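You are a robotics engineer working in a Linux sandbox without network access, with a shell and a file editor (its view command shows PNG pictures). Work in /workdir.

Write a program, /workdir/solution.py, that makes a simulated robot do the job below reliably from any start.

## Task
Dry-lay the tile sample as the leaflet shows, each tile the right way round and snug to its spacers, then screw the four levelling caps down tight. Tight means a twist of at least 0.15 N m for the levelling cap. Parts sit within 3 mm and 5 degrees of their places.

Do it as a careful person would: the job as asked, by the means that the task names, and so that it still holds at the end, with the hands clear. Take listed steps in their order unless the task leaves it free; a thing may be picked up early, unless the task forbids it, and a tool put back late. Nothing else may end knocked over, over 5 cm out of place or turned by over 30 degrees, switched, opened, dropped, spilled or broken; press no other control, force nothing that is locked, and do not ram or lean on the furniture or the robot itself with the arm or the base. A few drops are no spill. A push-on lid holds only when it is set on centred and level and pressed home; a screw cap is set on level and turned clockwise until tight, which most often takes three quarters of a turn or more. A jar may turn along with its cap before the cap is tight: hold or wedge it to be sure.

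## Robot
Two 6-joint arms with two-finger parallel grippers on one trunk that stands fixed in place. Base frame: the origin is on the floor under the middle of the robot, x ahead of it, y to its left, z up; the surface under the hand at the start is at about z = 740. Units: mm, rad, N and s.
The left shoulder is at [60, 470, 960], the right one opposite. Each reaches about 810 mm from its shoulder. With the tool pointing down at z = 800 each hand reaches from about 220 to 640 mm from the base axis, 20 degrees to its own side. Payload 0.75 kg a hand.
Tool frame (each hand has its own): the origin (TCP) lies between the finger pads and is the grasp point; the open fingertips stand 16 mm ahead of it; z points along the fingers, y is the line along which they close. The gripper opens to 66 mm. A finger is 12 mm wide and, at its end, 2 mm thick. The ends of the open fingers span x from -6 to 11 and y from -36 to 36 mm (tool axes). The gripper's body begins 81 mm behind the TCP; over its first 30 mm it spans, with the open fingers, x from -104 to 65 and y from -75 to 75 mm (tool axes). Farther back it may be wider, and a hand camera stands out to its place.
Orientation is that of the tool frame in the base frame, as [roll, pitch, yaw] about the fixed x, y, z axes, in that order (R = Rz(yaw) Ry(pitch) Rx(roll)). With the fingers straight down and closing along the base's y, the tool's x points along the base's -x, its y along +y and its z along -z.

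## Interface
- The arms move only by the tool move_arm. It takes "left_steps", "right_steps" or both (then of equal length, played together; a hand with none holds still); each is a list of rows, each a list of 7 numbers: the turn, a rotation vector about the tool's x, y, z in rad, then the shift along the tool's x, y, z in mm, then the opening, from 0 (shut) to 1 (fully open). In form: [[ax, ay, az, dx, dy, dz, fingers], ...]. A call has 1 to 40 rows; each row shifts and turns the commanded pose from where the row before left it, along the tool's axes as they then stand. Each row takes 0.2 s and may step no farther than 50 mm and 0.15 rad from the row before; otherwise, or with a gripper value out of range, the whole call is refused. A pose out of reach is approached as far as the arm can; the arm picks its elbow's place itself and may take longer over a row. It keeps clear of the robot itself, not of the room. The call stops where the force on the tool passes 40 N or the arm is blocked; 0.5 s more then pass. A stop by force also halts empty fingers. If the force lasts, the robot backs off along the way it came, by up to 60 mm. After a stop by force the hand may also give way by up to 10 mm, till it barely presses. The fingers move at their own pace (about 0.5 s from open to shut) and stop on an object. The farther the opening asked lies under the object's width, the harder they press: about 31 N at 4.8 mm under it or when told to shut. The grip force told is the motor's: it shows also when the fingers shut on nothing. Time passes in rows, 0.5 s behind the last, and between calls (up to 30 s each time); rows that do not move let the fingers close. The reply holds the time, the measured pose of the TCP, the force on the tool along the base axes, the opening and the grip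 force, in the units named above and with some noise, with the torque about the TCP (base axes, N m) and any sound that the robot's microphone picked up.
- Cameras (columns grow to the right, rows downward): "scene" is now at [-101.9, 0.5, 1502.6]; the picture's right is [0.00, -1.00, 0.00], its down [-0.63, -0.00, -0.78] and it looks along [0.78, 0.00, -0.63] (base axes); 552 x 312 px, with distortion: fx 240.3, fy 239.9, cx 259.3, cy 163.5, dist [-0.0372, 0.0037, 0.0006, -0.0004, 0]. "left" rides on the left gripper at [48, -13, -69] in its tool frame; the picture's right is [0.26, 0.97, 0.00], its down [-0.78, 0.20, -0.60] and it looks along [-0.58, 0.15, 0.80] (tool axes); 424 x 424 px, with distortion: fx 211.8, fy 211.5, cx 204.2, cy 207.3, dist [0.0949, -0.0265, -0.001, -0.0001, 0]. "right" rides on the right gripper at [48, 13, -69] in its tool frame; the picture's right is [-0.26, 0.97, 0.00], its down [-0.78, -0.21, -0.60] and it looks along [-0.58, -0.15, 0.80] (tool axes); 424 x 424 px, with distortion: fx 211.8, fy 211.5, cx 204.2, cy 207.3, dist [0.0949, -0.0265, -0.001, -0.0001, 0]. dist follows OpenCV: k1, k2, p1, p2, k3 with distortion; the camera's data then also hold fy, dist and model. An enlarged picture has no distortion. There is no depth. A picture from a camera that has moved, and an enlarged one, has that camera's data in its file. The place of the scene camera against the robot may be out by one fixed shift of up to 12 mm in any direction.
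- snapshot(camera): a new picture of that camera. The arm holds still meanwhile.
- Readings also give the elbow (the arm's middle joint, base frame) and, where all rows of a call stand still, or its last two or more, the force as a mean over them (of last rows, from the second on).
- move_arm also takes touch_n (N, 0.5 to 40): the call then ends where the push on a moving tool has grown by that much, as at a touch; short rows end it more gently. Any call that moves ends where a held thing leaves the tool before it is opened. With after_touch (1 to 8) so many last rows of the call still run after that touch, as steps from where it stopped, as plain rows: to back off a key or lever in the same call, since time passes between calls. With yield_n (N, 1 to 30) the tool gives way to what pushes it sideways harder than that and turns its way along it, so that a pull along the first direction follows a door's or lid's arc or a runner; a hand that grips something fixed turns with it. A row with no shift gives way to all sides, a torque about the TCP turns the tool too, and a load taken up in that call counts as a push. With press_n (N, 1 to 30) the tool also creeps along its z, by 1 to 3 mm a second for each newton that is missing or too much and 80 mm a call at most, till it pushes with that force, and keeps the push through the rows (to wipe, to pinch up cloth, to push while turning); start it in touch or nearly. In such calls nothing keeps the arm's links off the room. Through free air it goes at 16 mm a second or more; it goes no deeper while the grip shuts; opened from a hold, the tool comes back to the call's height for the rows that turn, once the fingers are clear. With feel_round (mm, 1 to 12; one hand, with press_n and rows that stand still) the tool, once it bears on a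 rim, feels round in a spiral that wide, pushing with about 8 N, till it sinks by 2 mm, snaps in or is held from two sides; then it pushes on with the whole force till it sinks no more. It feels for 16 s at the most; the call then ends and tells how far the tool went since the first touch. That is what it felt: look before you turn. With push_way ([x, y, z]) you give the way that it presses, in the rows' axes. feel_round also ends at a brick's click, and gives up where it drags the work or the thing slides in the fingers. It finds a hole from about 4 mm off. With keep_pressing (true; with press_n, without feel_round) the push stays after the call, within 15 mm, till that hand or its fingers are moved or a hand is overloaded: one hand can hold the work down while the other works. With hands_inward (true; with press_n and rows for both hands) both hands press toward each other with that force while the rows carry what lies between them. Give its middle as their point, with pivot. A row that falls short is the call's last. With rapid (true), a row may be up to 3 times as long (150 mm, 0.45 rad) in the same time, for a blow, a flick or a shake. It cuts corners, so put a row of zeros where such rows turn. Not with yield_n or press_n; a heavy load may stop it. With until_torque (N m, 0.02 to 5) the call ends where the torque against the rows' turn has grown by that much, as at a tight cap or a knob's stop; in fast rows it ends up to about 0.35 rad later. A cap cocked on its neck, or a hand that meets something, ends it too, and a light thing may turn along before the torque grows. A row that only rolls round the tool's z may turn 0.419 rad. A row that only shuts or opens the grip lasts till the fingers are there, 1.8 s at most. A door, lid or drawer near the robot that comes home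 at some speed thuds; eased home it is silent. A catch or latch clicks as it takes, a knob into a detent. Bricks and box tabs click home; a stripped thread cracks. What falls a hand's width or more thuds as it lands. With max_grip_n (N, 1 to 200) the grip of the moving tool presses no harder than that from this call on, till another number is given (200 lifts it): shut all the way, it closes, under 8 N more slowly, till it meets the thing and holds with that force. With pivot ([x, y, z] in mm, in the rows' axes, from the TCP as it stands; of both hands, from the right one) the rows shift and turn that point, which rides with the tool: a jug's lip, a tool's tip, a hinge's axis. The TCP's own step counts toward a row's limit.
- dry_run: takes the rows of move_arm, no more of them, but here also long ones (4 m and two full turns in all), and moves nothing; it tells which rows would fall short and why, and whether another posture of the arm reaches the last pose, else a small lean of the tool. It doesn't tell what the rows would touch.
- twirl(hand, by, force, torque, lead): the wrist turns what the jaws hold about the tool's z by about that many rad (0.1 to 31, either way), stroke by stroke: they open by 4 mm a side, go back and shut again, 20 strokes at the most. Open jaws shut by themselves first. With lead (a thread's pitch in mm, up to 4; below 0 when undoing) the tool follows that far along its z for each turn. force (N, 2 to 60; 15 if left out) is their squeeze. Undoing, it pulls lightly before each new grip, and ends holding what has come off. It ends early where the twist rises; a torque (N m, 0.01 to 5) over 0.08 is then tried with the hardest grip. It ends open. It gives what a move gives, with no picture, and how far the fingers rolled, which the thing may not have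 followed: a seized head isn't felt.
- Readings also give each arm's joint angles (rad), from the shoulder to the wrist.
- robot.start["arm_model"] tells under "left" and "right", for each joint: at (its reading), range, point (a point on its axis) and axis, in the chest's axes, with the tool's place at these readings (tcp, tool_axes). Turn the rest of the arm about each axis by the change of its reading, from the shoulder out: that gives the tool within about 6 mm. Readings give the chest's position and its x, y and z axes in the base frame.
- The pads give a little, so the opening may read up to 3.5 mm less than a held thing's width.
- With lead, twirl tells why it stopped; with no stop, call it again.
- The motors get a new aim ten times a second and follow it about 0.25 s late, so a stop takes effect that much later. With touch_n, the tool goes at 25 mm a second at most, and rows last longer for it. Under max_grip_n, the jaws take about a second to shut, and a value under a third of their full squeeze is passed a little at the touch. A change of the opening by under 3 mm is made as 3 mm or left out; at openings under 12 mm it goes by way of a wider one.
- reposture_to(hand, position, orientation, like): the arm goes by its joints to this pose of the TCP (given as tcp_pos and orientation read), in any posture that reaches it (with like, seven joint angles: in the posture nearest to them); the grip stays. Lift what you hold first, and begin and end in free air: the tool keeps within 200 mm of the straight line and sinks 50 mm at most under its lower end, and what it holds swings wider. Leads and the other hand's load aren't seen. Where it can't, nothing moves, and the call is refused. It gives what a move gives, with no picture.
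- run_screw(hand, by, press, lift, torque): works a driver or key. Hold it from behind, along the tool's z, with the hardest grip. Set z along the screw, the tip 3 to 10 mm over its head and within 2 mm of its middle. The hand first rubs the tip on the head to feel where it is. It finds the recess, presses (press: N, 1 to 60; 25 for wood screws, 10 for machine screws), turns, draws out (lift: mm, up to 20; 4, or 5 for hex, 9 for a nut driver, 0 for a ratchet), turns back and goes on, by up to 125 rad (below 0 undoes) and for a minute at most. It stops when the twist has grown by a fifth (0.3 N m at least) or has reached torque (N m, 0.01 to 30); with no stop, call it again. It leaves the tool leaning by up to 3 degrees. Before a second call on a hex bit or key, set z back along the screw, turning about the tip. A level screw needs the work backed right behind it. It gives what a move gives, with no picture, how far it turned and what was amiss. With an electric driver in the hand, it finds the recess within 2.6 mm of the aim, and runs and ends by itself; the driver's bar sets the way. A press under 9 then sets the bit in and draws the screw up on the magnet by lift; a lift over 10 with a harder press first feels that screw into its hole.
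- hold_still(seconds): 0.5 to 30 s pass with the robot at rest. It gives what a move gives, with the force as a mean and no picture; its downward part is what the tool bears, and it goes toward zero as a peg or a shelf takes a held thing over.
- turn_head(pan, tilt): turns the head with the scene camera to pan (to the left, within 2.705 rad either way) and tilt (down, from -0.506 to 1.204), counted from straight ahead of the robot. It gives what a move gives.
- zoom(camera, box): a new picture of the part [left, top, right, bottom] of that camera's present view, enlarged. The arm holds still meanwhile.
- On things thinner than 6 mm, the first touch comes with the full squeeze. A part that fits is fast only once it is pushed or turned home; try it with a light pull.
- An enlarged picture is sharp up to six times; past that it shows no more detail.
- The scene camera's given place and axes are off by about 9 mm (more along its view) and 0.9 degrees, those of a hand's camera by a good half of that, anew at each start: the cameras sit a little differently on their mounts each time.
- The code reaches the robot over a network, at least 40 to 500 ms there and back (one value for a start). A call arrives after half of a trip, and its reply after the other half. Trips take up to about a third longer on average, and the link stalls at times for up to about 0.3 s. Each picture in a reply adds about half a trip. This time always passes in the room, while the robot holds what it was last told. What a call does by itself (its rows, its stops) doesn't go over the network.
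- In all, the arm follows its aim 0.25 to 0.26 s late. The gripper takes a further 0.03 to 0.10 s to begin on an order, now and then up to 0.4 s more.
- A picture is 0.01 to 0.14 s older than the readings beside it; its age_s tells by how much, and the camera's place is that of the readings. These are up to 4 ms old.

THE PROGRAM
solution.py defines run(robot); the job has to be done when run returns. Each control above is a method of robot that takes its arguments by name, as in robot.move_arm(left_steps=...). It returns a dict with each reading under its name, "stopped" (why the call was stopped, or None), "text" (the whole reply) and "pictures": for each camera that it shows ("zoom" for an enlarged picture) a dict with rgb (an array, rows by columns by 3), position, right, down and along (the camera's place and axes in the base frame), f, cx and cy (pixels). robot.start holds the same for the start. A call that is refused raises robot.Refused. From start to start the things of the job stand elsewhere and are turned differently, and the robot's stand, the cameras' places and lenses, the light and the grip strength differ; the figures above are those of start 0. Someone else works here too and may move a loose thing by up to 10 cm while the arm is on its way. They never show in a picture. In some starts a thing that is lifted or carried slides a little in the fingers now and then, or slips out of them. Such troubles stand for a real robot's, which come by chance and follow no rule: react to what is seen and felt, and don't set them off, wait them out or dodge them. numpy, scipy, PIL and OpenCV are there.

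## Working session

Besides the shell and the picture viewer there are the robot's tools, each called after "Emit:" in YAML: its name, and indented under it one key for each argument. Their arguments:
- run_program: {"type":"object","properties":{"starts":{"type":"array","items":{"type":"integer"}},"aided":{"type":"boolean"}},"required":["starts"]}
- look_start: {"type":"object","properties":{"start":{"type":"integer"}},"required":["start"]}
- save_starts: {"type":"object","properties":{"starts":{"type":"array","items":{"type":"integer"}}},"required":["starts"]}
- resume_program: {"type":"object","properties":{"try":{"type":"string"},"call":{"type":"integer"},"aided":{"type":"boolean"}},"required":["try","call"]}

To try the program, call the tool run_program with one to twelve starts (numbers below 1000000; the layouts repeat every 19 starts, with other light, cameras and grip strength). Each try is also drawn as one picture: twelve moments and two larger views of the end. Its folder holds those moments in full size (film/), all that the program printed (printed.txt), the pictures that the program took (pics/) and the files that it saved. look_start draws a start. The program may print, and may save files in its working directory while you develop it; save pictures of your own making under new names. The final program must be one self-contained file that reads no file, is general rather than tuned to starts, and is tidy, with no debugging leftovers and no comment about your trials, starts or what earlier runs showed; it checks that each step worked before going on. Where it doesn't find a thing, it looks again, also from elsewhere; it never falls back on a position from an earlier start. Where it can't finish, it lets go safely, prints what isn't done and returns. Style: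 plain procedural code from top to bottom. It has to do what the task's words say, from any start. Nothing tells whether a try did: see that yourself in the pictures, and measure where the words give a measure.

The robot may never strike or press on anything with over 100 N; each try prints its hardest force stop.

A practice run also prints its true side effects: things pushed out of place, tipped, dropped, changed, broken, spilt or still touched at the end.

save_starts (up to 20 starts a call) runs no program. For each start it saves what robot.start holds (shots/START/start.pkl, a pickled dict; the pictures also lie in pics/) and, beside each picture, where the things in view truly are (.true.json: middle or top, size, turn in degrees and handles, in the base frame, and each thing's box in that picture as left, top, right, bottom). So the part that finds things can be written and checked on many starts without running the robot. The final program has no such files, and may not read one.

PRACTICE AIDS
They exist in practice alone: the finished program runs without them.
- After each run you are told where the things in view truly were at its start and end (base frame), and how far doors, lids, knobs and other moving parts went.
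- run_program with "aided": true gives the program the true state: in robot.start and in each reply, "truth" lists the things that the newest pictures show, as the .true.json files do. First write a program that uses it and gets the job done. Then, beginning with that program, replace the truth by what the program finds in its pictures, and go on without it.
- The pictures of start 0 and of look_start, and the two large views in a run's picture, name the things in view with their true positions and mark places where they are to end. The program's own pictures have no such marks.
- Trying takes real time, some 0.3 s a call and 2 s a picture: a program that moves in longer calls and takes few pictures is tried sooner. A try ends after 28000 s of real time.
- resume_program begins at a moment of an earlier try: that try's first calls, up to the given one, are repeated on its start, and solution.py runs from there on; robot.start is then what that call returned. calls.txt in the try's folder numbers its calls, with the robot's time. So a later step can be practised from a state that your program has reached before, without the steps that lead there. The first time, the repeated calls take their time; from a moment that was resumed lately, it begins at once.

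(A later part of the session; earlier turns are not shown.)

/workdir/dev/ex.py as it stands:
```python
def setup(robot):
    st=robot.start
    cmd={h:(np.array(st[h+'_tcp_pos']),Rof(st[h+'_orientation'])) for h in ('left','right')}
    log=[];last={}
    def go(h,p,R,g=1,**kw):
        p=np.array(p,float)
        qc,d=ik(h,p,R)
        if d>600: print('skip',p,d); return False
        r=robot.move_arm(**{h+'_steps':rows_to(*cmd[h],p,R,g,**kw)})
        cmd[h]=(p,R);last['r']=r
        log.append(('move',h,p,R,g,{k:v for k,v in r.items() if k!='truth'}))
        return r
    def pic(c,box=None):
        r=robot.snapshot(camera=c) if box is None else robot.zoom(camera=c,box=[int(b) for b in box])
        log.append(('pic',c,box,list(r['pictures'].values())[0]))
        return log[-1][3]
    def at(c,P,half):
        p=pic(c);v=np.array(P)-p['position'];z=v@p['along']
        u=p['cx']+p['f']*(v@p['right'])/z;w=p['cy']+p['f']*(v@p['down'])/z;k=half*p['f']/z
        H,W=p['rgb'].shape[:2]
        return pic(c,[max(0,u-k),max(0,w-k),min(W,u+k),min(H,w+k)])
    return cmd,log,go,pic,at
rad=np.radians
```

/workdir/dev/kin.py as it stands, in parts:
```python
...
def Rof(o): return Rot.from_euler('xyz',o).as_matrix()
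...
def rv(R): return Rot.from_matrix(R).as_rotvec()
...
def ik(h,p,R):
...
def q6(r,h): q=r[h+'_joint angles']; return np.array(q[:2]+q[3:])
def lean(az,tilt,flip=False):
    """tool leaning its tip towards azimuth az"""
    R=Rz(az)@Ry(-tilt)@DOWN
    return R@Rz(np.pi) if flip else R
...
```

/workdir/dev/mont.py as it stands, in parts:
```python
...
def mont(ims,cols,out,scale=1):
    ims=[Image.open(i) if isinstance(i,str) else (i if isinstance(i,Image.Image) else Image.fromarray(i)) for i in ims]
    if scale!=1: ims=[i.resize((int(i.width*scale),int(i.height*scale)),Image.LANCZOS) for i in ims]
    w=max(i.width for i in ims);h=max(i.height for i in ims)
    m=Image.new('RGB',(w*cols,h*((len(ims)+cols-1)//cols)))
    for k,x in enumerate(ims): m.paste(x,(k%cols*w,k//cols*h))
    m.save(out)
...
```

```bash
cd /workdir; mkdir -p src; cat > src/a_geom.py <<'E'
"""Dry-lays the tile sample and screws its four levelling caps down.

Lengths are in mm, angles in rad, poses are 4x4 matrices in the base frame.
"""
import itertools

import cv2
import numpy as np
from numpy.linalg import inv, norm
from scipy.ndimage import gaussian_filter1d
from scipy.optimize import least_squares
from scipy.spatial.transform import Rotation

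DEG = np.pi / 180
QUARTER = np.pi / 2
UP = np.array([0.0, 0.0, 1.0])

# The kit.
TABLE_Z = 740.0
BOARD_HALF, BOARD_Z = 130.0, 750.0
TILE_HALF, TILE_THICK, PITCH = 29.0, 16.0, 61.0
FACE_Z = BOARD_Z + TILE_THICK
SPACER_ARM, POST_RADIUS, POST_TOP = 15.0, 4.5, 28.0
CAP_HEIGHT, CAP_RADIUS, FLANGE_RADIUS, FLANGE_HEIGHT, BORE_RADIUS = 28.0, 14.5, 18.0, 5.0, 4.6

# The robot.
SIDE = {"left": -1, "right": 1}
UPPER_ARM, FOREARM, HAND, ELBOW_SET = 305.85, 300.0, 199.8, 0.196
WRIST_REACH = 596.0
FULL_OPEN = 66.0
TIP = np.array([4.4, 0.0, 15.0])
TIP_HALF_WIDTH = 5.0


# ---------------------------------------------------------------- geometry

def rot_x(a):
    c, s = np.cos(a), np.sin(a)
    return np.array([[1, 0, 0], [0, c, -s], [0, s, c]])


def rot_y(a):
    c, s = np.cos(a), np.sin(a)
    return np.array([[c, 0, s], [0, 1, 0], [-s, 0, c]])


def rot_z(a):
    c, s = np.cos(a), np.sin(a)
    return np.array([[c, -s, 0], [s, c, 0], [0, 0, 1]])


def rotvec(R):
    return Rotation.from_matrix(R[:3, :3]).as_rotvec()


def pose(R=np.eye(3), p=(0, 0, 0)):
    M = np.eye(4)
    M[:3, :3], M[:3, 3] = R, p
    return M


def shift(x, y, z):
    return pose(p=(x, y, z))


def flat(x, y, z, yaw=0.0):
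    return pose(rot_z(yaw), (x, y, z))


def nudge(v):
    """The pose of a shift v[:3] and a rotation vector v[3:6]."""
    return pose(cv2.Rodrigues(np.array(v[3:6], float))[0], v[:3])


def difference(A, B):
    """The nudge that takes A to B, in A's axes."""
    D = inv(A) @ B
    return np.r_[D[:3, 3], rotvec(D)]


def apply(M, P):
    return np.asarray(P, float) @ M[:3, :3].T + M[:3, 3]


def wrap(a):
    return (a + np.pi) % (2 * np.pi) - np.pi


def yaw_of(M):
    return np.arctan2(M[1, 0], M[0, 0])


def tilt_of(M):
    return np.arccos(np.clip(M[2, 2], -1, 1))


def leaning(heading, lean):
    """Tool axes with the fingers down, closing level, their tips leaning towards the heading."""
    return rot_z(heading) @ rot_y(-lean) @ np.diag([-1.0, 1.0, -1.0])


def tool_at(point, R, in_tool=TIP):
    """The tool pose with axes R that puts a point of the tool at a point of the room."""
    return pose(R, np.asarray(point, float) - R @ in_tool)


# ---------------------------------------------------------------- arm kinematics

def shoulder(hand):
    return np.array([60.0, -470.0 * SIDE[hand], 960.0])


def bearing(hand, point):
    d = np.asarray(point)[:2] - shoulder(hand)[:2]
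    return np.arctan2(d[1], d[0])


def forward(hand, q):
    s = SIDE[hand]
    upper = rot_z(s * q[0]) @ rot_y(q[1] + ELBOW_SET - QUARTER)
    fore = rot_z(s * q[0]) @ rot_y(q[1] + q[2] - QUARTER)
    tool = fore @ rot_x(s * q[3]) @ rot_y(q[4]) @ rot_x(s * q[5])
    p = shoulder(hand) + UPPER_ARM * upper[:, 0] + FOREARM * fore[:, 0] + HAND * tool[:, 0]
    return pose(tool @ rot_y(QUARTER), p)


def wrist_of(M):
    return M[:3, 3] - HAND * M[:3, 2]


def joints_for(hand, M):
    s = SIDE[hand]
    w = wrist_of(M) - shoulder(hand)
    d = norm(w)
    bend = np.arccos(np.clip((d * d - UPPER_ARM ** 2 - FOREARM ** 2) / (2 * UPPER_ARM * FOREARM), -1, 1))
    rise = np.arcsin(w[2] / d) + np.arctan2(FOREARM * np.sin(bend), UPPER_ARM + FOREARM * np.cos(bend))
    waist, lift, elbow = np.arctan2(w[1], w[0]), QUARTER - ELBOW_SET - rise, bend + ELBOW_SET
    W = (rot_z(waist) @ rot_y(lift + elbow - QUARTER)).T @ M[:3, :3] @ rot_y(-QUARTER)
    return np.array([s * waist, lift, elbow, s * np.arctan2(W[1, 0], -W[2, 0]),
                     np.arccos(np.clip(W[0, 0], -1, 1)), s * np.arctan2(W[0, 1], W[0, 2])])


def jacobian(hand, q, in_tool=TIP):
    """How a point of the tool shifts and the tool turns with each joint, in base axes."""
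    M = forward(hand, q)
    columns = []
    for step in np.eye(6) * 1e-5:
        N = forward(hand, q + step)
        columns.append(np.r_[apply(N, in_tool) - apply(M, in_tool), rotvec(N[:3, :3] @ M[:3, :3].T)])
    return np.array(columns).T / 1e-5


def reachable(hand, M, spare=0.0):
    if not 240 < norm(wrist_of(M) - shoulder(hand)) < WRIST_REACH - spare:
        return False
    q = joints_for(hand, M)
    return q[1] < 66 * DEG and abs(q[3]) < 80 * DEG and 14 * DEG < q[4] < 118 * DEG and abs(q[5]) < 166 * DEG

E
cat > src/b_vision.py <<'E'

# ---------------------------------------------------------------- what the parts look like

COLOURS = {"teal": (62, 104, 98), "cream": (212, 188, 156), "yellow": (215, 155, 52), "red": (166, 79, 54),
           "board": (150, 158, 130), "screw": (48, 46, 42), "wood": (140, 108, 78), "side": (70, 76, 58),
           "cap": (195, 48, 42), "cap side": (115, 24, 20), "bore": (50, 12, 10)}
RINGS = ((74.0, "teal", "cream"), (78.25, "cream", "teal"), (83.25, "teal", "cream"))
STARS = ((70.25, 18.08, "cream", "teal"), (60.2, 14.15, "yellow", "cream"))
FANS = ((13.2, "teal", "cream"), (20.28, "cream", "red"), (34.27, "red", "cream"))
DOT_RADIUS, SCREW_AT, SCREW_RADIUS = 13.17, 118.3, 3.8
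HOME = {"centre": (0, 0), "edge": (PITCH, 0), "corner": (PITCH, PITCH)}


def log_colour(rgb):
    return np.log(np.asarray(rgb, np.float32) + 8)


def marks(points, tangents, left, right):
    """Rows of point, tangent and log colour step from left to right; no right means 'less red'."""
    step = log_colour(COLOURS[right]) - log_colour(COLOURS[left]) if right else np.array([-0.6, 0.3, 0.3])
    n = len(points)
    return np.c_[points, tangents, np.tile(step, (n, 1)), np.full(n, right is None)]


def line_marks(a, b, left, right, n):
    a, b = np.array(a, float), np.array(b, float)
    return marks(a + (np.arange(n)[:, None] + 0.5) / n * (b - a), np.tile((b - a) / norm(b - a), (n, 1)), left, right)


def arc_marks(centre, radius, start, end, inside, outside, n):
    a = (start + (end - start) * (np.arange(n) + 0.5) / n) * DEG
    return marks(np.array(centre) + radius * np.c_[np.cos(a), np.sin(a), 0 * a],
                 np.c_[-np.sin(a), np.cos(a), 0 * a], inside, outside)


def moved_marks(M, E):
    return np.c_[apply(M, E[:, :3]), E[:, 3:6] @ M[:3, :3].T, E[:, 6:]]


def star_marks(origin, start, end, n):
    rows = []
    for tip, notch, inside, outside in STARS:
        a, b = (np.array([x - origin, notch * (tip - x) / (tip - notch), 0])
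                for x in (max(start, notch + 1.5), min(end, tip - 5)))
        rows += [line_marks(b, a, inside, outside, n), line_marks(a * (1, -1, 1), b * (1, -1, 1), inside, outside, n)]
    return rows


def board_marks():
    rim, low = BOARD_HALF, -TILE_THICK
    quarter = np.vstack(star_marks(0, 0, 27.5, 6) + [
        arc_marks((0, 0, 0), DOT_RADIUS, 0, 90, "red", "yellow", 8),
        arc_marks((SCREW_AT, SCREW_AT, low + 0.35), SCREW_RADIUS, 0, 360, "screw", "board", 10),
        line_marks((rim, 4 - rim, low), (rim, rim - 4, low), "board", "wood", 22),
        line_marks((rim, 4 - rim, low), (rim, rim - 4, low), "board", "side", 14)])
    return np.vstack([moved_marks(flat(0, 0, 0, k * QUARTER), quarter) for k in range(4)])


# A tile's frame is at the middle of its face; x points out of the pattern, for a corner tile y as well.
MARKS = {
    "centre": board_marks(),
    "edge": np.vstack(star_marks(PITCH, 33.5, 99, 12)
                      + [arc_marks((-PITCH, 0, 0), r, -18.5, 18.5, a, b, 20) for r, a, b in RINGS]),
    "corner": np.vstack([arc_marks((-PITCH, -PITCH, 0), r, 27, 63, a, b, 18) for r, a, b in RINGS]
                        + [arc_marks((TILE_HALF, TILE_HALF, 0), r, 188, 262, a, b, int(0.7 * r)) for r, a, b in FANS]),
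}


def cap_marks(seen_from):
    """Edges of a cap, whose frame is at the middle of its top, as seen from a point given in that frame."""
    low, ledge = -CAP_HEIGHT, FLANGE_HEIGHT - CAP_HEIGHT
    side = np.arccos(min(1.0, CAP_RADIUS / max(norm(seen_from[:2]), 1e-6)))
    near = min(side / DEG, 75.0)
    rows = [arc_marks((0, 0, 0), CAP_RADIUS, -near, near, "cap", "cap side", 20),
            arc_marks((0, 0, 0), CAP_RADIUS, 105, 255, "cap", None, 20),
            arc_marks((0, 0, 0), BORE_RADIUS, 0, 360, "bore", "cap", 16),
            arc_marks((0, 0, low), FLANGE_RADIUS, -near, near, "cap", None, 24),
            arc_marks((0, 0, ledge), FLANGE_RADIUS, -near, near, "cap", "cap side", 20)]
    x, y = CAP_RADIUS * np.cos(side), CAP_RADIUS * np.sin(side)
    rows += [line_marks((x, y, -12), (x, y, -1), "cap", None, 6), line_marks((x, -y, -1), (x, -y, -12), "cap", None, 6)]
    return moved_marks(flat(0, 0, 0, np.arctan2(seen_from[1], seen_from[0])), np.vstack(rows))


def pattern(x, y):
    """The colours of the finished sample at points counted from its middle."""
    rgb = np.empty(x.shape + (3,), np.float32)
    rgb[:] = COLOURS["cream"]
    far, near = np.maximum(abs(x), abs(y)), np.minimum(abs(x), abs(y))
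    for r, inside, _ in RINGS[::-1]:
        rgb[np.hypot(x, y) < r] = COLOURS[inside]
    for r, inside, _ in FANS[::-1]:
        rgb[np.hypot(far - PITCH - TILE_HALF, near - PITCH - TILE_HALF) < r] = COLOURS[inside]
    for tip, notch, inside, _ in STARS:
        rgb[near < notch * (tip - far) / (tip - notch)] = COLOURS[inside]
    rgb[np.hypot(x, y) < DOT_RADIUS] = COLOURS["red"]
    return rgb


# ---------------------------------------------------------------- measuring in pictures

def given_camera(pic):
    u, _, v = np.linalg.svd(np.c_[pic["right"], pic["down"], pic["along"]])
    return pose(u @ v, pic["position"])


def project(pic, P):
    """Pixels of points given in the camera's frame."""
    z = np.maximum(P[..., 2], 1e-3)
    x, y = P[..., 0] / z, P[..., 1] / z
    if pic.get("dist") is not None:
        k1, k2, p1, p2, k3 = pic["dist"]
        r2 = np.minimum(x * x + y * y, 3.0)
        g = 1 + r2 * (k1 + r2 * (k2 + r2 * k3))
        x, y = x * g + 2 * p1 * x * y + p2 * (r2 + 2 * x * x), y * g + p1 * (r2 + 2 * y * y) + 2 * p2 * x * y
    return np.stack([pic["cx"] + pic["f"] * x, pic["cy"] + pic.get("fy", pic["f"]) * y], -1)


def sample(pic, uv, border=cv2.BORDER_REPLICATE):
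    uv = np.clip(uv, -1e4, 1e4).astype(np.float32)
    return cv2.remap(pic["rgb"].astype(np.float32), uv[..., 0], uv[..., 1], cv2.INTER_LINEAR, borderMode=border)


def in_picture(pic, uv, margin=3):
    rows, columns = pic["rgb"].shape[:2]
    return (uv > margin).all(-1) & (uv[..., 0] < columns - 1 - margin) & (uv[..., 1] < rows - 1 - margin)


def find_edges(pic, M, E, reach):
    """Seeks each mark of a model at pose M (camera frame) across its edge; gives hit, pixel and normal."""
    P = apply(M, E[:, :3])
    uv = project(pic, P)
    t = project(pic, P + 0.1 * E[:, 3:6] @ M[:3, :3].T) - uv
    t /= norm(t, axis=1, keepdims=True) + 1e-12
    n = np.c_[-t[:, 1], t[:, 0]]
    s = np.arange(-2 * (int(reach) + 4), 2 * (int(reach) + 4) + 1) / 2
    across = uv[:, None] + s[None, :, None] * n[:, None]
    profile = sum(sample(pic, across + k * t[:, None]) for k in (-1, 0, 1)) / 3
    logs = log_colour(profile)
    step = np.zeros_like(logs)
    step[:, 3:-3] = logs[:, 6:] - logs[:, :-6]
    hue_only = E[:, 9] > 0
    step[hue_only] -= step[hue_only].mean(2, keepdims=True)
    size = norm(E[:, 6:9], axis=1)[:, None]
    along = (step * E[:, None, 6:9]).sum(2) / size
    slope = norm(gaussian_filter1d(profile, 1.5, axis=1, order=1), axis=2)
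    ok = np.zeros(slope.shape, bool)
    ok[:, 1:-1] = (slope[:, 1:-1] > slope[:, :-2]) & (slope[:, 1:-1] >= slope[:, 2:])
    ok &= (along > np.where(hue_only, 0.7, 0.9)[:, None] * norm(step, axis=2)) & (abs(s) <= reach)
    ok &= (along > 0.25 * size) & (along < 2.2 * size)
    i = np.arange(len(E))
    j = np.where(ok, np.minimum(along / size, 0.7) - 0.3 * abs(s) / reach, -9).argmax(1).clip(1, len(s) - 2)
    before, peak, after = slope[i, j - 1], slope[i, j], slope[i, j + 1]
    found = uv + (s[j] + 0.25 * (before - after) / np.minimum(before - 2 * peak + after, -1e-6))[:, None] * n
    return ok[i, j] & in_picture(pic, found) & (P[:, 2] > 0.55 * norm(P, axis=1)), found, n


def fit_marks(pic, camera, M, E, spread, reaches=(6, 3, 2)):
    """Moves pose M, within its spread, till its marks lie on the picture's edges.

    Gives the pose, which marks were matched, and the pose's covariance.
    """
    spread = np.maximum(np.array(spread, float), 1e-6)
    seen = inv(camera) @ M
    x = np.zeros(6)

    def misses(x, points, found, n):
        return ((project(pic, apply(seen @ nudge(x * spread), points)) - found) * n).sum(1)

    for reach in reaches:
        hit, found, n = find_edges(pic, seen @ nudge(x * spread), E, reach)
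        data = E[hit, :3], found[hit], n[hit]
        for scale in (reach / 2, reach / 3, reach / 5, reach / 5):
            e = misses(x, *data)
            J = np.array([misses(x + d, *data) - e for d in np.eye(6) * 1e-3]).T / 1e-3
            w = 1 / (1 + (e / scale) ** 2) / 0.7 ** 2
            H = J.T @ (J * w[:, None]) + np.eye(6)
            x = x - np.linalg.solve(H, J.T @ (w * e) + x)
    hit[hit] = abs(misses(x, *data)) < 0.8
    return M @ nudge(x * spread), hit, inv(H) * np.outer(spread, spread)


def plan_view(pic, camera, middle, half, scale):
    """The picture as seen from above on the level of 'middle'; rows run along y, columns along x."""
    xs, ys = (middle[k] + scale * np.arange(-int(half[k] / scale), int(half[k] / scale) + 1) for k in (0, 1))
    X, Y = np.meshgrid(xs, ys)
    P = apply(inv(camera), np.dstack([X, Y, np.full(X.shape, middle[2])]))
    return xs, ys, sample(pic, project(pic, P), cv2.BORDER_CONSTANT)


def colour_features(rgb):
    logs = log_colour(rgb)
    return np.dstack([logs[..., 0] - logs[..., 1], logs[..., 1] - logs[..., 2], 0.6 * logs[..., 1]])


def peaks(score, count, gap):
    score = score.copy()
    for _ in range(count):
        i, j = np.unravel_index(score.argmax(), score.shape)
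        yield i, j, score[i, j]
        score[max(0, i - gap):i + gap + 1, max(0, j - gap):j + gap + 1] = -9


def tile_candidates(pic, camera, kind, middle, half, yaws, count, scale=1.5):
    """Likely poses of a tile, by matching its pattern in a plan view."""
    xs, ys, rgb = plan_view(pic, camera, middle, np.add(half, TILE_HALF), scale)
    features = colour_features(rgb)
    lit = rgb.max(2) > 38
    if not lit.any():
        return []
    features[~lit] = features[lit].mean(0)
    features = cv2.GaussianBlur(features, (0, 0), 1.2 / scale)
    k = int(24 / scale)
    X, Y = np.meshgrid(*[scale * np.arange(-k, k + 1)] * 2)
    scores = []
    for yaw in yaws:
        c, s = np.cos(yaw), np.sin(yaw)
        x, y = (np.clip(v, -TILE_HALF, TILE_HALF) for v in (c * X + s * Y, c * Y - s * X))
        template = cv2.GaussianBlur(colour_features(pattern(x + HOME[kind][0], y + HOME[kind][1])), (0, 0), 1.5 / scale)
        scores.append(cv2.matchTemplate(features, template, cv2.TM_CCOEFF_NORMED))
    scores = np.array(scores)
    return [flat(xs[j + k], ys[i + k], middle[2], yaws[scores[:, i, j].argmax()])
            for i, j, value in peaks(scores.max(0), count, k) if value > 0.3]


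def cap_candidates(pic, camera, middle, half, count):
    """Likely poses of upright caps, by matching their outline with what is deep red in a plan view."""
    xs, ys, rgb = plan_view(pic, camera, middle, np.add(half, 70), 1.0)
    red = (colour_features(rgb)[..., 0] > 0.95).astype(np.float32)
    poses = []
    _, labels, stats, centres = cv2.connectedComponentsWithStats(red.astype(np.uint8))
    for label in 1 + np.argsort(-stats[1:, 4])[:count]:
        if stats[label, 4] < 250:
            break
        ray = np.r_[centres[label] + (xs[0], ys[0]), middle[2]] - camera[:3, 3]
        foot = np.clip(ray[:2] / (ray[2] - CAP_HEIGHT) * -CAP_HEIGHT, -50, 50) * -1
        X, Y = np.meshgrid(*[np.arange(-60.0, 61)] * 2)
        outline = np.hypot(X + foot[0], Y + foot[1]) < FLANGE_RADIUS - 1
        for t in np.linspace(0, 1, 8):
            outline |= np.hypot(X + t * foot[0], Y + t * foot[1]) < CAP_RADIUS
        score = cv2.filter2D((labels == label).astype(np.float32), -1, outline / np.float32(outline.sum()),
                             borderType=cv2.BORDER_CONSTANT)
        n = max(1, int(round(stats[label, 4] / outline.sum())))
        poses += [flat(xs[j], ys[i], middle[2]) for i, j, _ in peaks(score, n, 28)]
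    return poses


def marks_of(kind, M, camera):
    return cap_marks(apply(inv(M), camera[:3, 3])) if kind == "cap" else MARKS[kind]


def fit_part(pic, camera, kind, M, spread, reach_mm=6.0):
    """Fits a tile, a cap or the board; gives the pose, the share of its marks matched and the covariance."""
    pixels_per_mm = pic["f"] / max(apply(inv(camera), M[:3, 3])[2], 30.0)
    reach = float(np.clip(reach_mm * pixels_per_mm, 3, 24))
    reaches = [r for r in (reach, reach / 2, reach / 4) if r > 2.5] + [2.5, 2]
    M, hit, covariance = fit_marks(pic, camera, M, marks_of(kind, M, camera), spread, reaches)
    return M, hit.mean(), covariance

E
cat > dev/q10.py <<'E'
exec(open('src/a_geom.py').read()+open('src/b_vision.py').read())
import pickle,time
np.set_printoptions(precision=2,suppress=True,linewidth=200)
from dev.mont import mont
def draw(p,cam,M,kind,k=2,im=None):
    if im is None: im=cv2.resize(p['rgb'],None,fx=k,fy=k,interpolation=cv2.INTER_CUBIC)
    E=marks_of(kind,M,cam);hit,f,n=find_edges(p,inv(cam)@M,E,2)
    for i,u in enumerate(project(p,apply(inv(cam)@M,E[:,:3]))):
        if abs(u).max()<2000: cv2.circle(im,tuple(int(round(v)) for v in (u+.5)*k-.5),1,(0,0,255) if hit[i] else (255,255,0),-1)
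    return im
if __name__=='__main__':
  log=pickle.load(open('runs/004_start0/log.pkl','rb'))
  p=[l[3] for l in log if l[0]=='pic'][0];cam=given_camera(p);t=time.time()
  B=tile_candidates(p,cam,'centre',(500,0,FACE_Z),(150,200),np.arange(-40,41,10)*DEG,1)[0]
  M,sh,cov=fit_part(p,cam,'centre',B,(20,20,10,.02,.02,.1));print(B[:3,3],M[:3,3],sh,np.sqrt(np.diag(cov)),time.time()-t)
  W=flat(545,21,FACE_Z,yaw_of(M));cam=W@inv(M)@cam
  im=draw(p,cam,W,'centre',2.6)
  for kind in ('edge','corner'):
    for c in tile_candidates(p,cam,kind,(520,0,756),(260,500),np.arange(0,360,10)*DEG,7,2.):
        M,sh,cov=fit_part(p,cam,kind,c,(5,5,0,0,0,.15));print(kind,M[:3,3],round(yaw_of(M)/DEG,1),round(sh,2))
        if sh>.3: im=draw(p,cam,M,kind,2.6,im)
  for c in cap_candidates(p,cam,(520,0,768),(260,500),10):
        M,sh,cov=fit_part(p,cam,'cap',c,(5,5,0,0,0,0));print('cap',c[:3,3],M[:3,3],round(sh,2));im=draw(p,cam,M,'cap',2.6,im)
  print(time.time()-t)
  log=pickle.load(open('runs/005_start0/log.pkl','rb'))
  p=[l[3] for l in log if l[0]=='pic' and l[2] is not None][7];cam=given_camera(p)
  c=cap_candidates(p,cam,(625,209,768),(40,40),1)[0]
  M,sh,cov=fit_part(p,cam,'cap',c,(5,5,5,.1,.1,0));print(c[:3,3],M[:3,3],sh)
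  mont([im[:620],draw(p,cam,M,'cap',1.4)],1,'t.png')
E
python3 -m dev.q10
```

```text
[533.   10.5 766. ] [523.52   9.98 777.04] 0.8269230769230769 [0.63 0.12 0.72 0.   0.   0.  ] 0.11075210571289062
edge [ 410.2 -302.7  756. ] -175.8 1.0
edge [438.19 219.65 756.  ] -102.0 1.0
edge [ 548.21 -144.81  756.  ] -104.0 0.98
edge [675.6 393.4 756. ] 36.2 0.81
edge [589.78  37.16 756.  ] 29.1 0.06
edge [592.06   3.83 756.  ] -31.5 0.06
edge [537.91  57.72 756.  ] 123.8 0.1
corner [405.39 311.37 756.  ] 107.9 1.0
corner [ 490.39 -305.02  756.  ] 92.9 1.0
corner [536.27 261.28 756.  ] -162.9 1.0
corner [ 423.68 -196.06  756.  ] 123.5 1.0
corner [ 558.2  -171.54  756.  ] -137.4 0.49
corner [660.74  37.67 756.  ] -40.5 0.16
corner [661.04  90.92 756.  ] -48.2 0.19
cap [670. 274. 768.] [678.59 279.49 768.  ] 0.1
cap [ 629. -223.  768.] [ 634.74 -222.91  768.  ] 0.11
cap [ 533. -272.  768.] [ 537.73 -273.04  768.  ] 0.15
cap [599. 201. 768.] [603.83 200.58 768.  ] 0.11
2.333300828933716
[597. 215. 768.] [598.64 216.01 763.88] 0.05357142857142857
```

View /workdir/t.png

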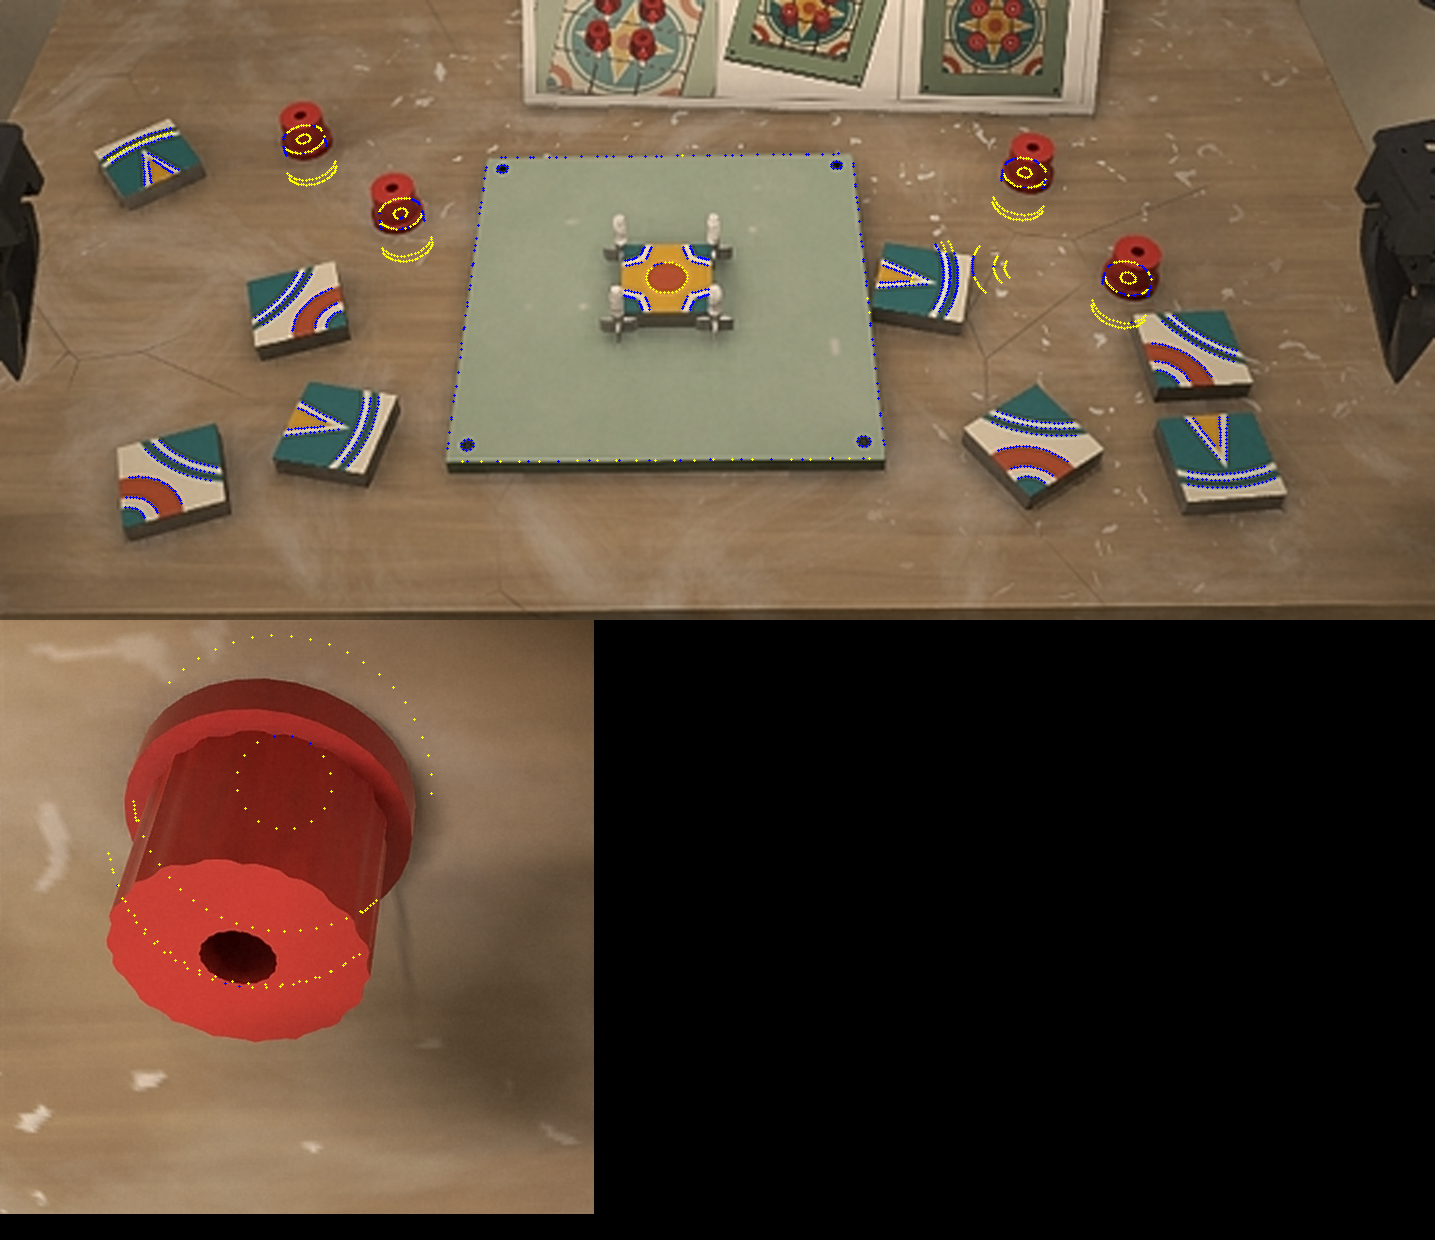

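```bash
cd /workdir; python3 - <<'E'
s=open('src/b_vision.py').read()
s=s.replace("foot = np.clip(ray[:2] / (ray[2] - CAP_HEIGHT) * -CAP_HEIGHT, -50, 50) * -1","foot = np.clip(ray[:2] * CAP_HEIGHT / (ray[2] - CAP_HEIGHT), -42, 42)")
s=s.replace("np.hypot(X + foot[0], Y + foot[1])","np.hypot(X - foot[0], Y - foot[1])").replace("np.hypot(X + t * foot[0], Y + t * foot[1])","np.hypot(X - t * foot[0], Y - t * foot[1])")
open('src/b_vision.py','w').write(s)
E
cat > dev/q11.py <<'E'
from dev.q10 import *
import dev.q10 as Q
log=pickle.load(open('runs/004_start0/log.pkl','rb'))
Z=[l[3] for l in log if l[0]=='pic']
p=Z[1];print(p['rgb'][115,278:305:2].tolist())
log=pickle.load(open('runs/005_start0/log.pkl','rb'))
p=[l[3] for l in log if l[0]=='pic' and l[2] is not None][7];cam=given_camera(p)
c=cap_candidates(p,cam,(625,209,768),(40,40),1)[0]
M,sh,cov=fit_part(p,cam,'cap',c,(5,5,5,.1,.1,0));print(c[:3,3],M[:3,3],sh)
x0=np.array([14.5,4.6,5.])
def mk(x,M):
    Q.CAP_RADIUS,Q.BORE_RADIUS,Q.FLANGE_HEIGHT=x;return marks_of('cap',M,cam)
for reach in (14,8,4):
    hit,f,n=find_edges(p,inv(cam)@M,mk(x0,M),reach)
    r=least_squares(lambda x:np.r_[((project(p,apply(inv(cam)@M@nudge(x[3:]),mk(x[:3],M)[hit,:3]))-f[hit])*n[hit]).sum(1),x[8]*1e3],np.r_[x0,np.zeros(6)],loss='soft_l1')
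    x0=r.x[:3];M=M@nudge(r.x[3:]);print(x0,hit.mean(),M[:3,3],tilt_of(M)/DEG,np.median(abs(r.fun)))
a=draw(p,cam,M,'cap',1.4)
# post height and board thickness from calibrated views
from dev.kin import pickle
pp=[l[3] for l in log if l[0]=='pic' and l[2] is not None][3];cam=given_camera(pp)
B=tile_candidates(pp,cam,'centre',(545,21,FACE_Z),(40,40),np.arange(-10,11,5)*DEG,1)[0]
B,sh,_=fit_part(pp,cam,'centre',B,(20,20,10,.1,.1,.1));print(sh)
b=draw(pp,cam,B,'centre',2)
for sx in (-1,1):
  for sy in (-1,1):
    for P in [np.c_[30.5*sx+4.5*np.cos(t:=np.arange(12)*np.pi/6),30.5*sy+4.5*np.sin(t),0*t+z] for z in (0,26)]+[np.array([[30.5*sx+15*i,30.5*sy+15*j,z] for i,j in [(1,0),(-1,0),(0,1),(0,-1)] for z in (-16,-5)])]:
      for u in project(pp,apply(inv(cam)@B,P)): cv2.circle(b,tuple(int(round(v)) for v in (u+.5)*2-.5),1,(255,0,0),-1)
mont([a,b[:700]],2,'t.png')
E
python3 -m dev.q11
```

```text
[[168, 75, 46], [171, 78, 49], [169, 77, 48], [169, 76, 47], [168, 75, 46], [169, 76, 46], [167, 74, 45], [166, 73, 45], [168, 74, 44], [169, 75, 46], [170, 76, 47], [165, 75, 39], [191, 123, 51], [195, 141, 46]]
[617. 205. 768.] [622.08 203.37 762.4 ] 0.4375
[15.06  4.41  5.9 ] 0.9017857142857143 [622.98 202.77 761.49] 4.159750787950788 0.22761087501102112
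[15.06  4.42  5.9 ] 0.9017857142857143 [622.97 202.78 761.48] 4.167540311359552 0.25258130465888784
[15.07  4.42  5.9 ] 0.8928571428571429 [622.98 202.77 761.47] 4.1461313294055415 0.2447499047998925
0.44871794871794873
```

View /workdir/t.png

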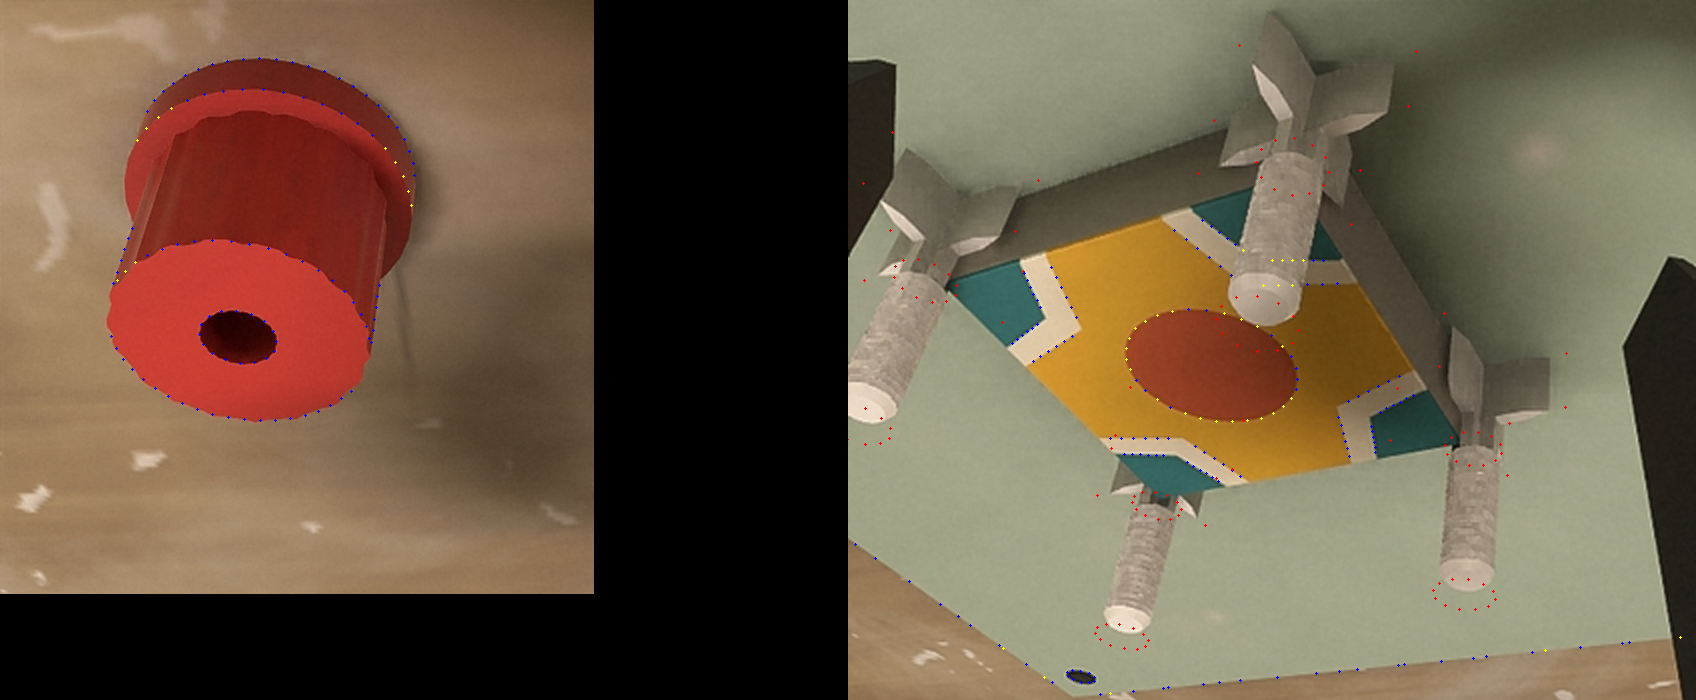

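```bash
cd /workdir; python3 - <<'E'
s=open('src/b_vision.py').read()
s=s.replace("np.where(hue_only, 0.7, 0.9)","np.where(hue_only, 0.7, 0.82)")
open('src/b_vision.py','w').write(s)
s=open('src/a_geom.py').read()
s=s.replace("15.0, 4.5, 28.0","12.5, 4.1, 23.0").replace("28.0, 14.5, 18.0, 5.0, 4.6","28.0, 15.05, 18.0, 5.9, 4.42")
open('src/a_geom.py','w').write(s)
E
cat > dev/q12.py <<'E'
from dev.q10 import *
log=pickle.load(open('runs/004_start0/log.pkl','rb'))
A={'left':[],'right':[]}
for i,l in enumerate(log):
    if l[0]=='pic' and l[1]!='scene':
        h=l[1];r=log[i-1][5];tool=pose(Rotation.from_euler('xyz',r[h+'_orientation']).as_matrix(),r[h+'_tcp_pos'])
        A[h].append(inv(tool)@given_camera(l[3]))
st=pickle.load(open('shots/0/start.pkl','rb'))
for h in A:
    M0=inv(pose(Rotation.from_euler('xyz',st[h+'_orientation']).as_matrix(),st[h+'_tcp_pos']))@given_camera(st['pictures'][h])
    d=np.array([difference(M0,a) for a in A[h]])*[1,1,1,57,57,57];print(M0[:3,3],d.mean(0),d.std(0))
for s in range(19):
    st=pickle.load(open(f'shots/{s}/start.pkl','rb'));print(s,[(inv(pose(Rotation.from_euler('xyz',st[h+'_orientation']).as_matrix(),st[h+'_tcp_pos']))@given_camera(st['pictures'][h]))[:3,3] for h in A]) if s<5 else 0
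E
python3 -m dev.q12
```

```text
[ 48.22 -13.25 -69.18] [-0.19  0.55  0.33 -0.03  0.01 -0.  ] [0.25 0.85 0.57 0.16 0.14 0.08]
[ 47.94  11.94 -70.16] [ 0.42  0.07  0.04 -0.03 -0.02  0.04] [0.46 0.56 0.39 0.16 0.17 0.11]
0 [array([ 48.22, -13.25, -69.18]), array([ 47.94,  11.94, -70.16])]
1 [array([ 48.39, -13.21, -69.5 ]), array([ 47.96,  12.43, -70.07])]
2 [array([ 47.82, -12.19, -69.24]), array([ 48.29,  12.74, -70.16])]
3 [array([ 48.13, -13.15, -69.18]), array([ 47.76,  12.54, -69.92])]
4 [array([ 47.12, -13.25, -69.29]), array([ 47.23,  12.54, -69.98])]
```

```bash
cd /workdir; cat > dev/e5.py <<'E'
def run(robot):
    cmd,log,go,pic,at=setup(robot)
    h='left'
    def show(tag,r):
        p=pic(h);u,s,v=np.linalg.svd(np.c_[p['right'],p['down'],p['along']]);R=Rof(r[h+'_orientation'])
        q=ik(h,np.array(r[h+'_tcp_pos']),R)[0]
        print(tag,r['clock'],np.array(r[h+'_tcp_pos']),p['position'],R.T@(p['position']-r[h+'_tcp_pos']),np.degrees(rv(R.T@u@v)),np.degrees(q6(r,h)-q))
    for p,R in [([520,60,860],lean(rad(-30),rad(25))),([420,250,860],lean(rad(-10),rad(5))),([423,250,860],lean(rad(-10),rad(5))),([423,253,860],lean(rad(-10),rad(5)))]:
        show('move',go(h,p,R))
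        for i in range(2): show('hold',robot.hold_still(seconds=0.5))
    r=robot.reposture_to(hand=h,position=[500,100,880],orientation=[float(x) for x in Rot.from_matrix(lean(rad(-30),rad(25))).as_euler('xyz')]);show('rep',r)
    show('hold',robot.hold_still(seconds=0.5))
E
cat dev/kin.py dev/ex.py dev/e5.py > solution.py
```

```text
(no output)
```

Emit:
run_program:
  starts: [3]
  aided: true

```text
start 3: the program ran to its end; ended at 18 s after 28 calls; force stops 0; side effects: none; picture: runs/007_start3/film.png
truly, at the start (base frame, mm): edge tile middle [434.0, 231.0, 748.0], turned -165.0 degrees; corner tile middle [446.0, 325.0, 748.0], turned -62.0 degrees; edge tile middle [472.0, -257.0, 748.0], turned 176.0 degrees; corner tile middle [398.0, -139.0, 748.0], turned -132.0 degrees; edge tile middle [600.0, 364.0, 748.0], turned 153.0 degrees; corner tile middle [541.0, 241.0, 748.0], turned -35.0 degrees; edge tile middle [581.0, -196.0, 748.0], turned 142.0 degrees; corner tile middle [599.0, -388.0, 748.0], turned -107.0 degrees; levelling cap middle [711.0, 337.0, 754.0], turned 175.0 degrees; levelling cap middle [643.0, 198.0, 754.0], turned -157.0 degrees; levelling cap middle [690.0, -134.0, 754.0], turned -105.0 degrees; levelling cap middle [677.0, -255.0, 754.0], turned 145.0 degrees
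truly, at the end (base frame, mm): edge tile middle [434.0, 231.0, 748.0], turned -165.0 degrees; corner tile middle [446.0, 325.0, 748.0], turned -62.0 degrees; edge tile middle [472.0, -257.0, 748.0], turned 176.0 degrees; corner tile middle [398.0, -139.0, 748.0], turned -132.0 degrees; edge tile middle [600.0, 364.0, 748.0], turned 153.0 degrees; corner tile middle [541.0, 241.0, 748.0], turned -35.0 degrees; edge tile middle [581.0, -196.0, 748.0], turned 142.0 degrees; corner tile middle [599.0, -388.0, 748.0], turned -107.0 degrees; levelling cap middle [643.0, 198.0, 754.0], turned -157.0 degrees; levelling cap middle [690.0, -134.0, 754.0], turned -105.0 degrees; levelling cap middle [677.0, -255.0, 754.0], turned 145.0 degrees; leaflet middle [864.0, 15.0, 873.0], turned -86.0 degrees
move 2.4 [516.6  60.4 860.5] [448.   84.4 904.1] [ 47.2  -13.34 -69.12] [-31.15 -23.95  72.42] [ 0.   -0.   -0.01  0.04  0.08 -0.1 ]
hold 3.5 [517.4  59.3 860.2] [448.6  84.  903.5] [ 47.52 -12.97 -69.23] [-31.1  -23.83  72.53] [-0.    0.01 -0.17  0.1   0.09 -0.18]
hold 4.6 [517.6  59.2 860.3] [448.7  83.9 903.6] [ 47.6  -13.02 -69.26] [-31.12 -23.86  72.52] [ 0.   -0.03 -0.07  0.09  0.04 -0.17]
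move 6.8 [419.1 247.4 856.5] [363.8 244.8 921.1] [ 48.17 -12.79 -68.95] [-31.15 -23.8   72.47] [ 0.02  0.05  0.08  0.01  0.05 -0.11]
hold 8.0 [418.4 247.9 856. ] [363.5 244.9 921. ] [ 47.81 -13.11 -69.21] [-31.2  -23.84  72.42] [-0.07 -0.04 -0.02  0.07  0.07 -0.05]
hold 9.1 [418.3 248.  856. ] [363.4 245.  921.1] [ 47.81 -13.11 -69.31] [-31.19 -23.82  72.41] [-0.06 -0.02 -0.05  0.07  0.09 -0.04]
move 9.9 [418.1 249.5 856.1] [363.3 246.1 921.3] [ 48.03 -13.14 -69.19] [-31.16 -23.84  72.49] [-0.02 -0.02 -0.01  0.06  0.02 -0.11]
hold 11.1 [418.3 249.5 856.3] [363.5 246.1 921.5] [ 48.03 -13.14 -69.19] [-31.18 -23.87  72.46] [-0.01 -0.02  0.04  0.06 -0.03 -0.09]
hold 12.2 [418.6 249.4 856.5] [363.7 246.  921.6] [ 48.13 -13.16 -69.09] [-31.19 -23.9   72.43] [ 0.   -0.05  0.13  0.06 -0.09 -0.08]
move 13.0 [419.7 251.5 856.6] [364.9 247.7 921.9] [ 47.97 -13.3  -69.31] [-31.21 -23.84  72.5 ] [ 0.02  0.04 -0.04 -0.04  0.04 -0.06]
hold 14.2 [419.7 251.6 856.7] [364.9 247.8 922. ] [ 48.11 -13.3  -69.21] [-31.26 -23.9   72.49] [ 0.05 -0.    0.05 -0.11 -0.    0.01]
hold 15.3 [419.8 251.6 856.8] [365.  247.8 922.1] [ 48.11 -13.3  -69.21] [-31.26 -23.92  72.48] [ 0.06 -0.    0.07 -0.11 -0.03  0.02]
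rep 16.6 [494.  105.5 867.5] [425.9 128.6 912.7] [ 47.54 -13.45 -69.09] [-31.23 -23.84  72.46] [ 0.04  0.05 -0.02 -0.02  0.03  0.01]
hold 17.7 [494.9 105.2 867.9] [426.4 128.7 912.7] [ 48.04 -13.29 -69.05] [-31.24 -23.84  72.48] [ 0.04  0.08  0.01 -0.05 -0.    0.03]
```

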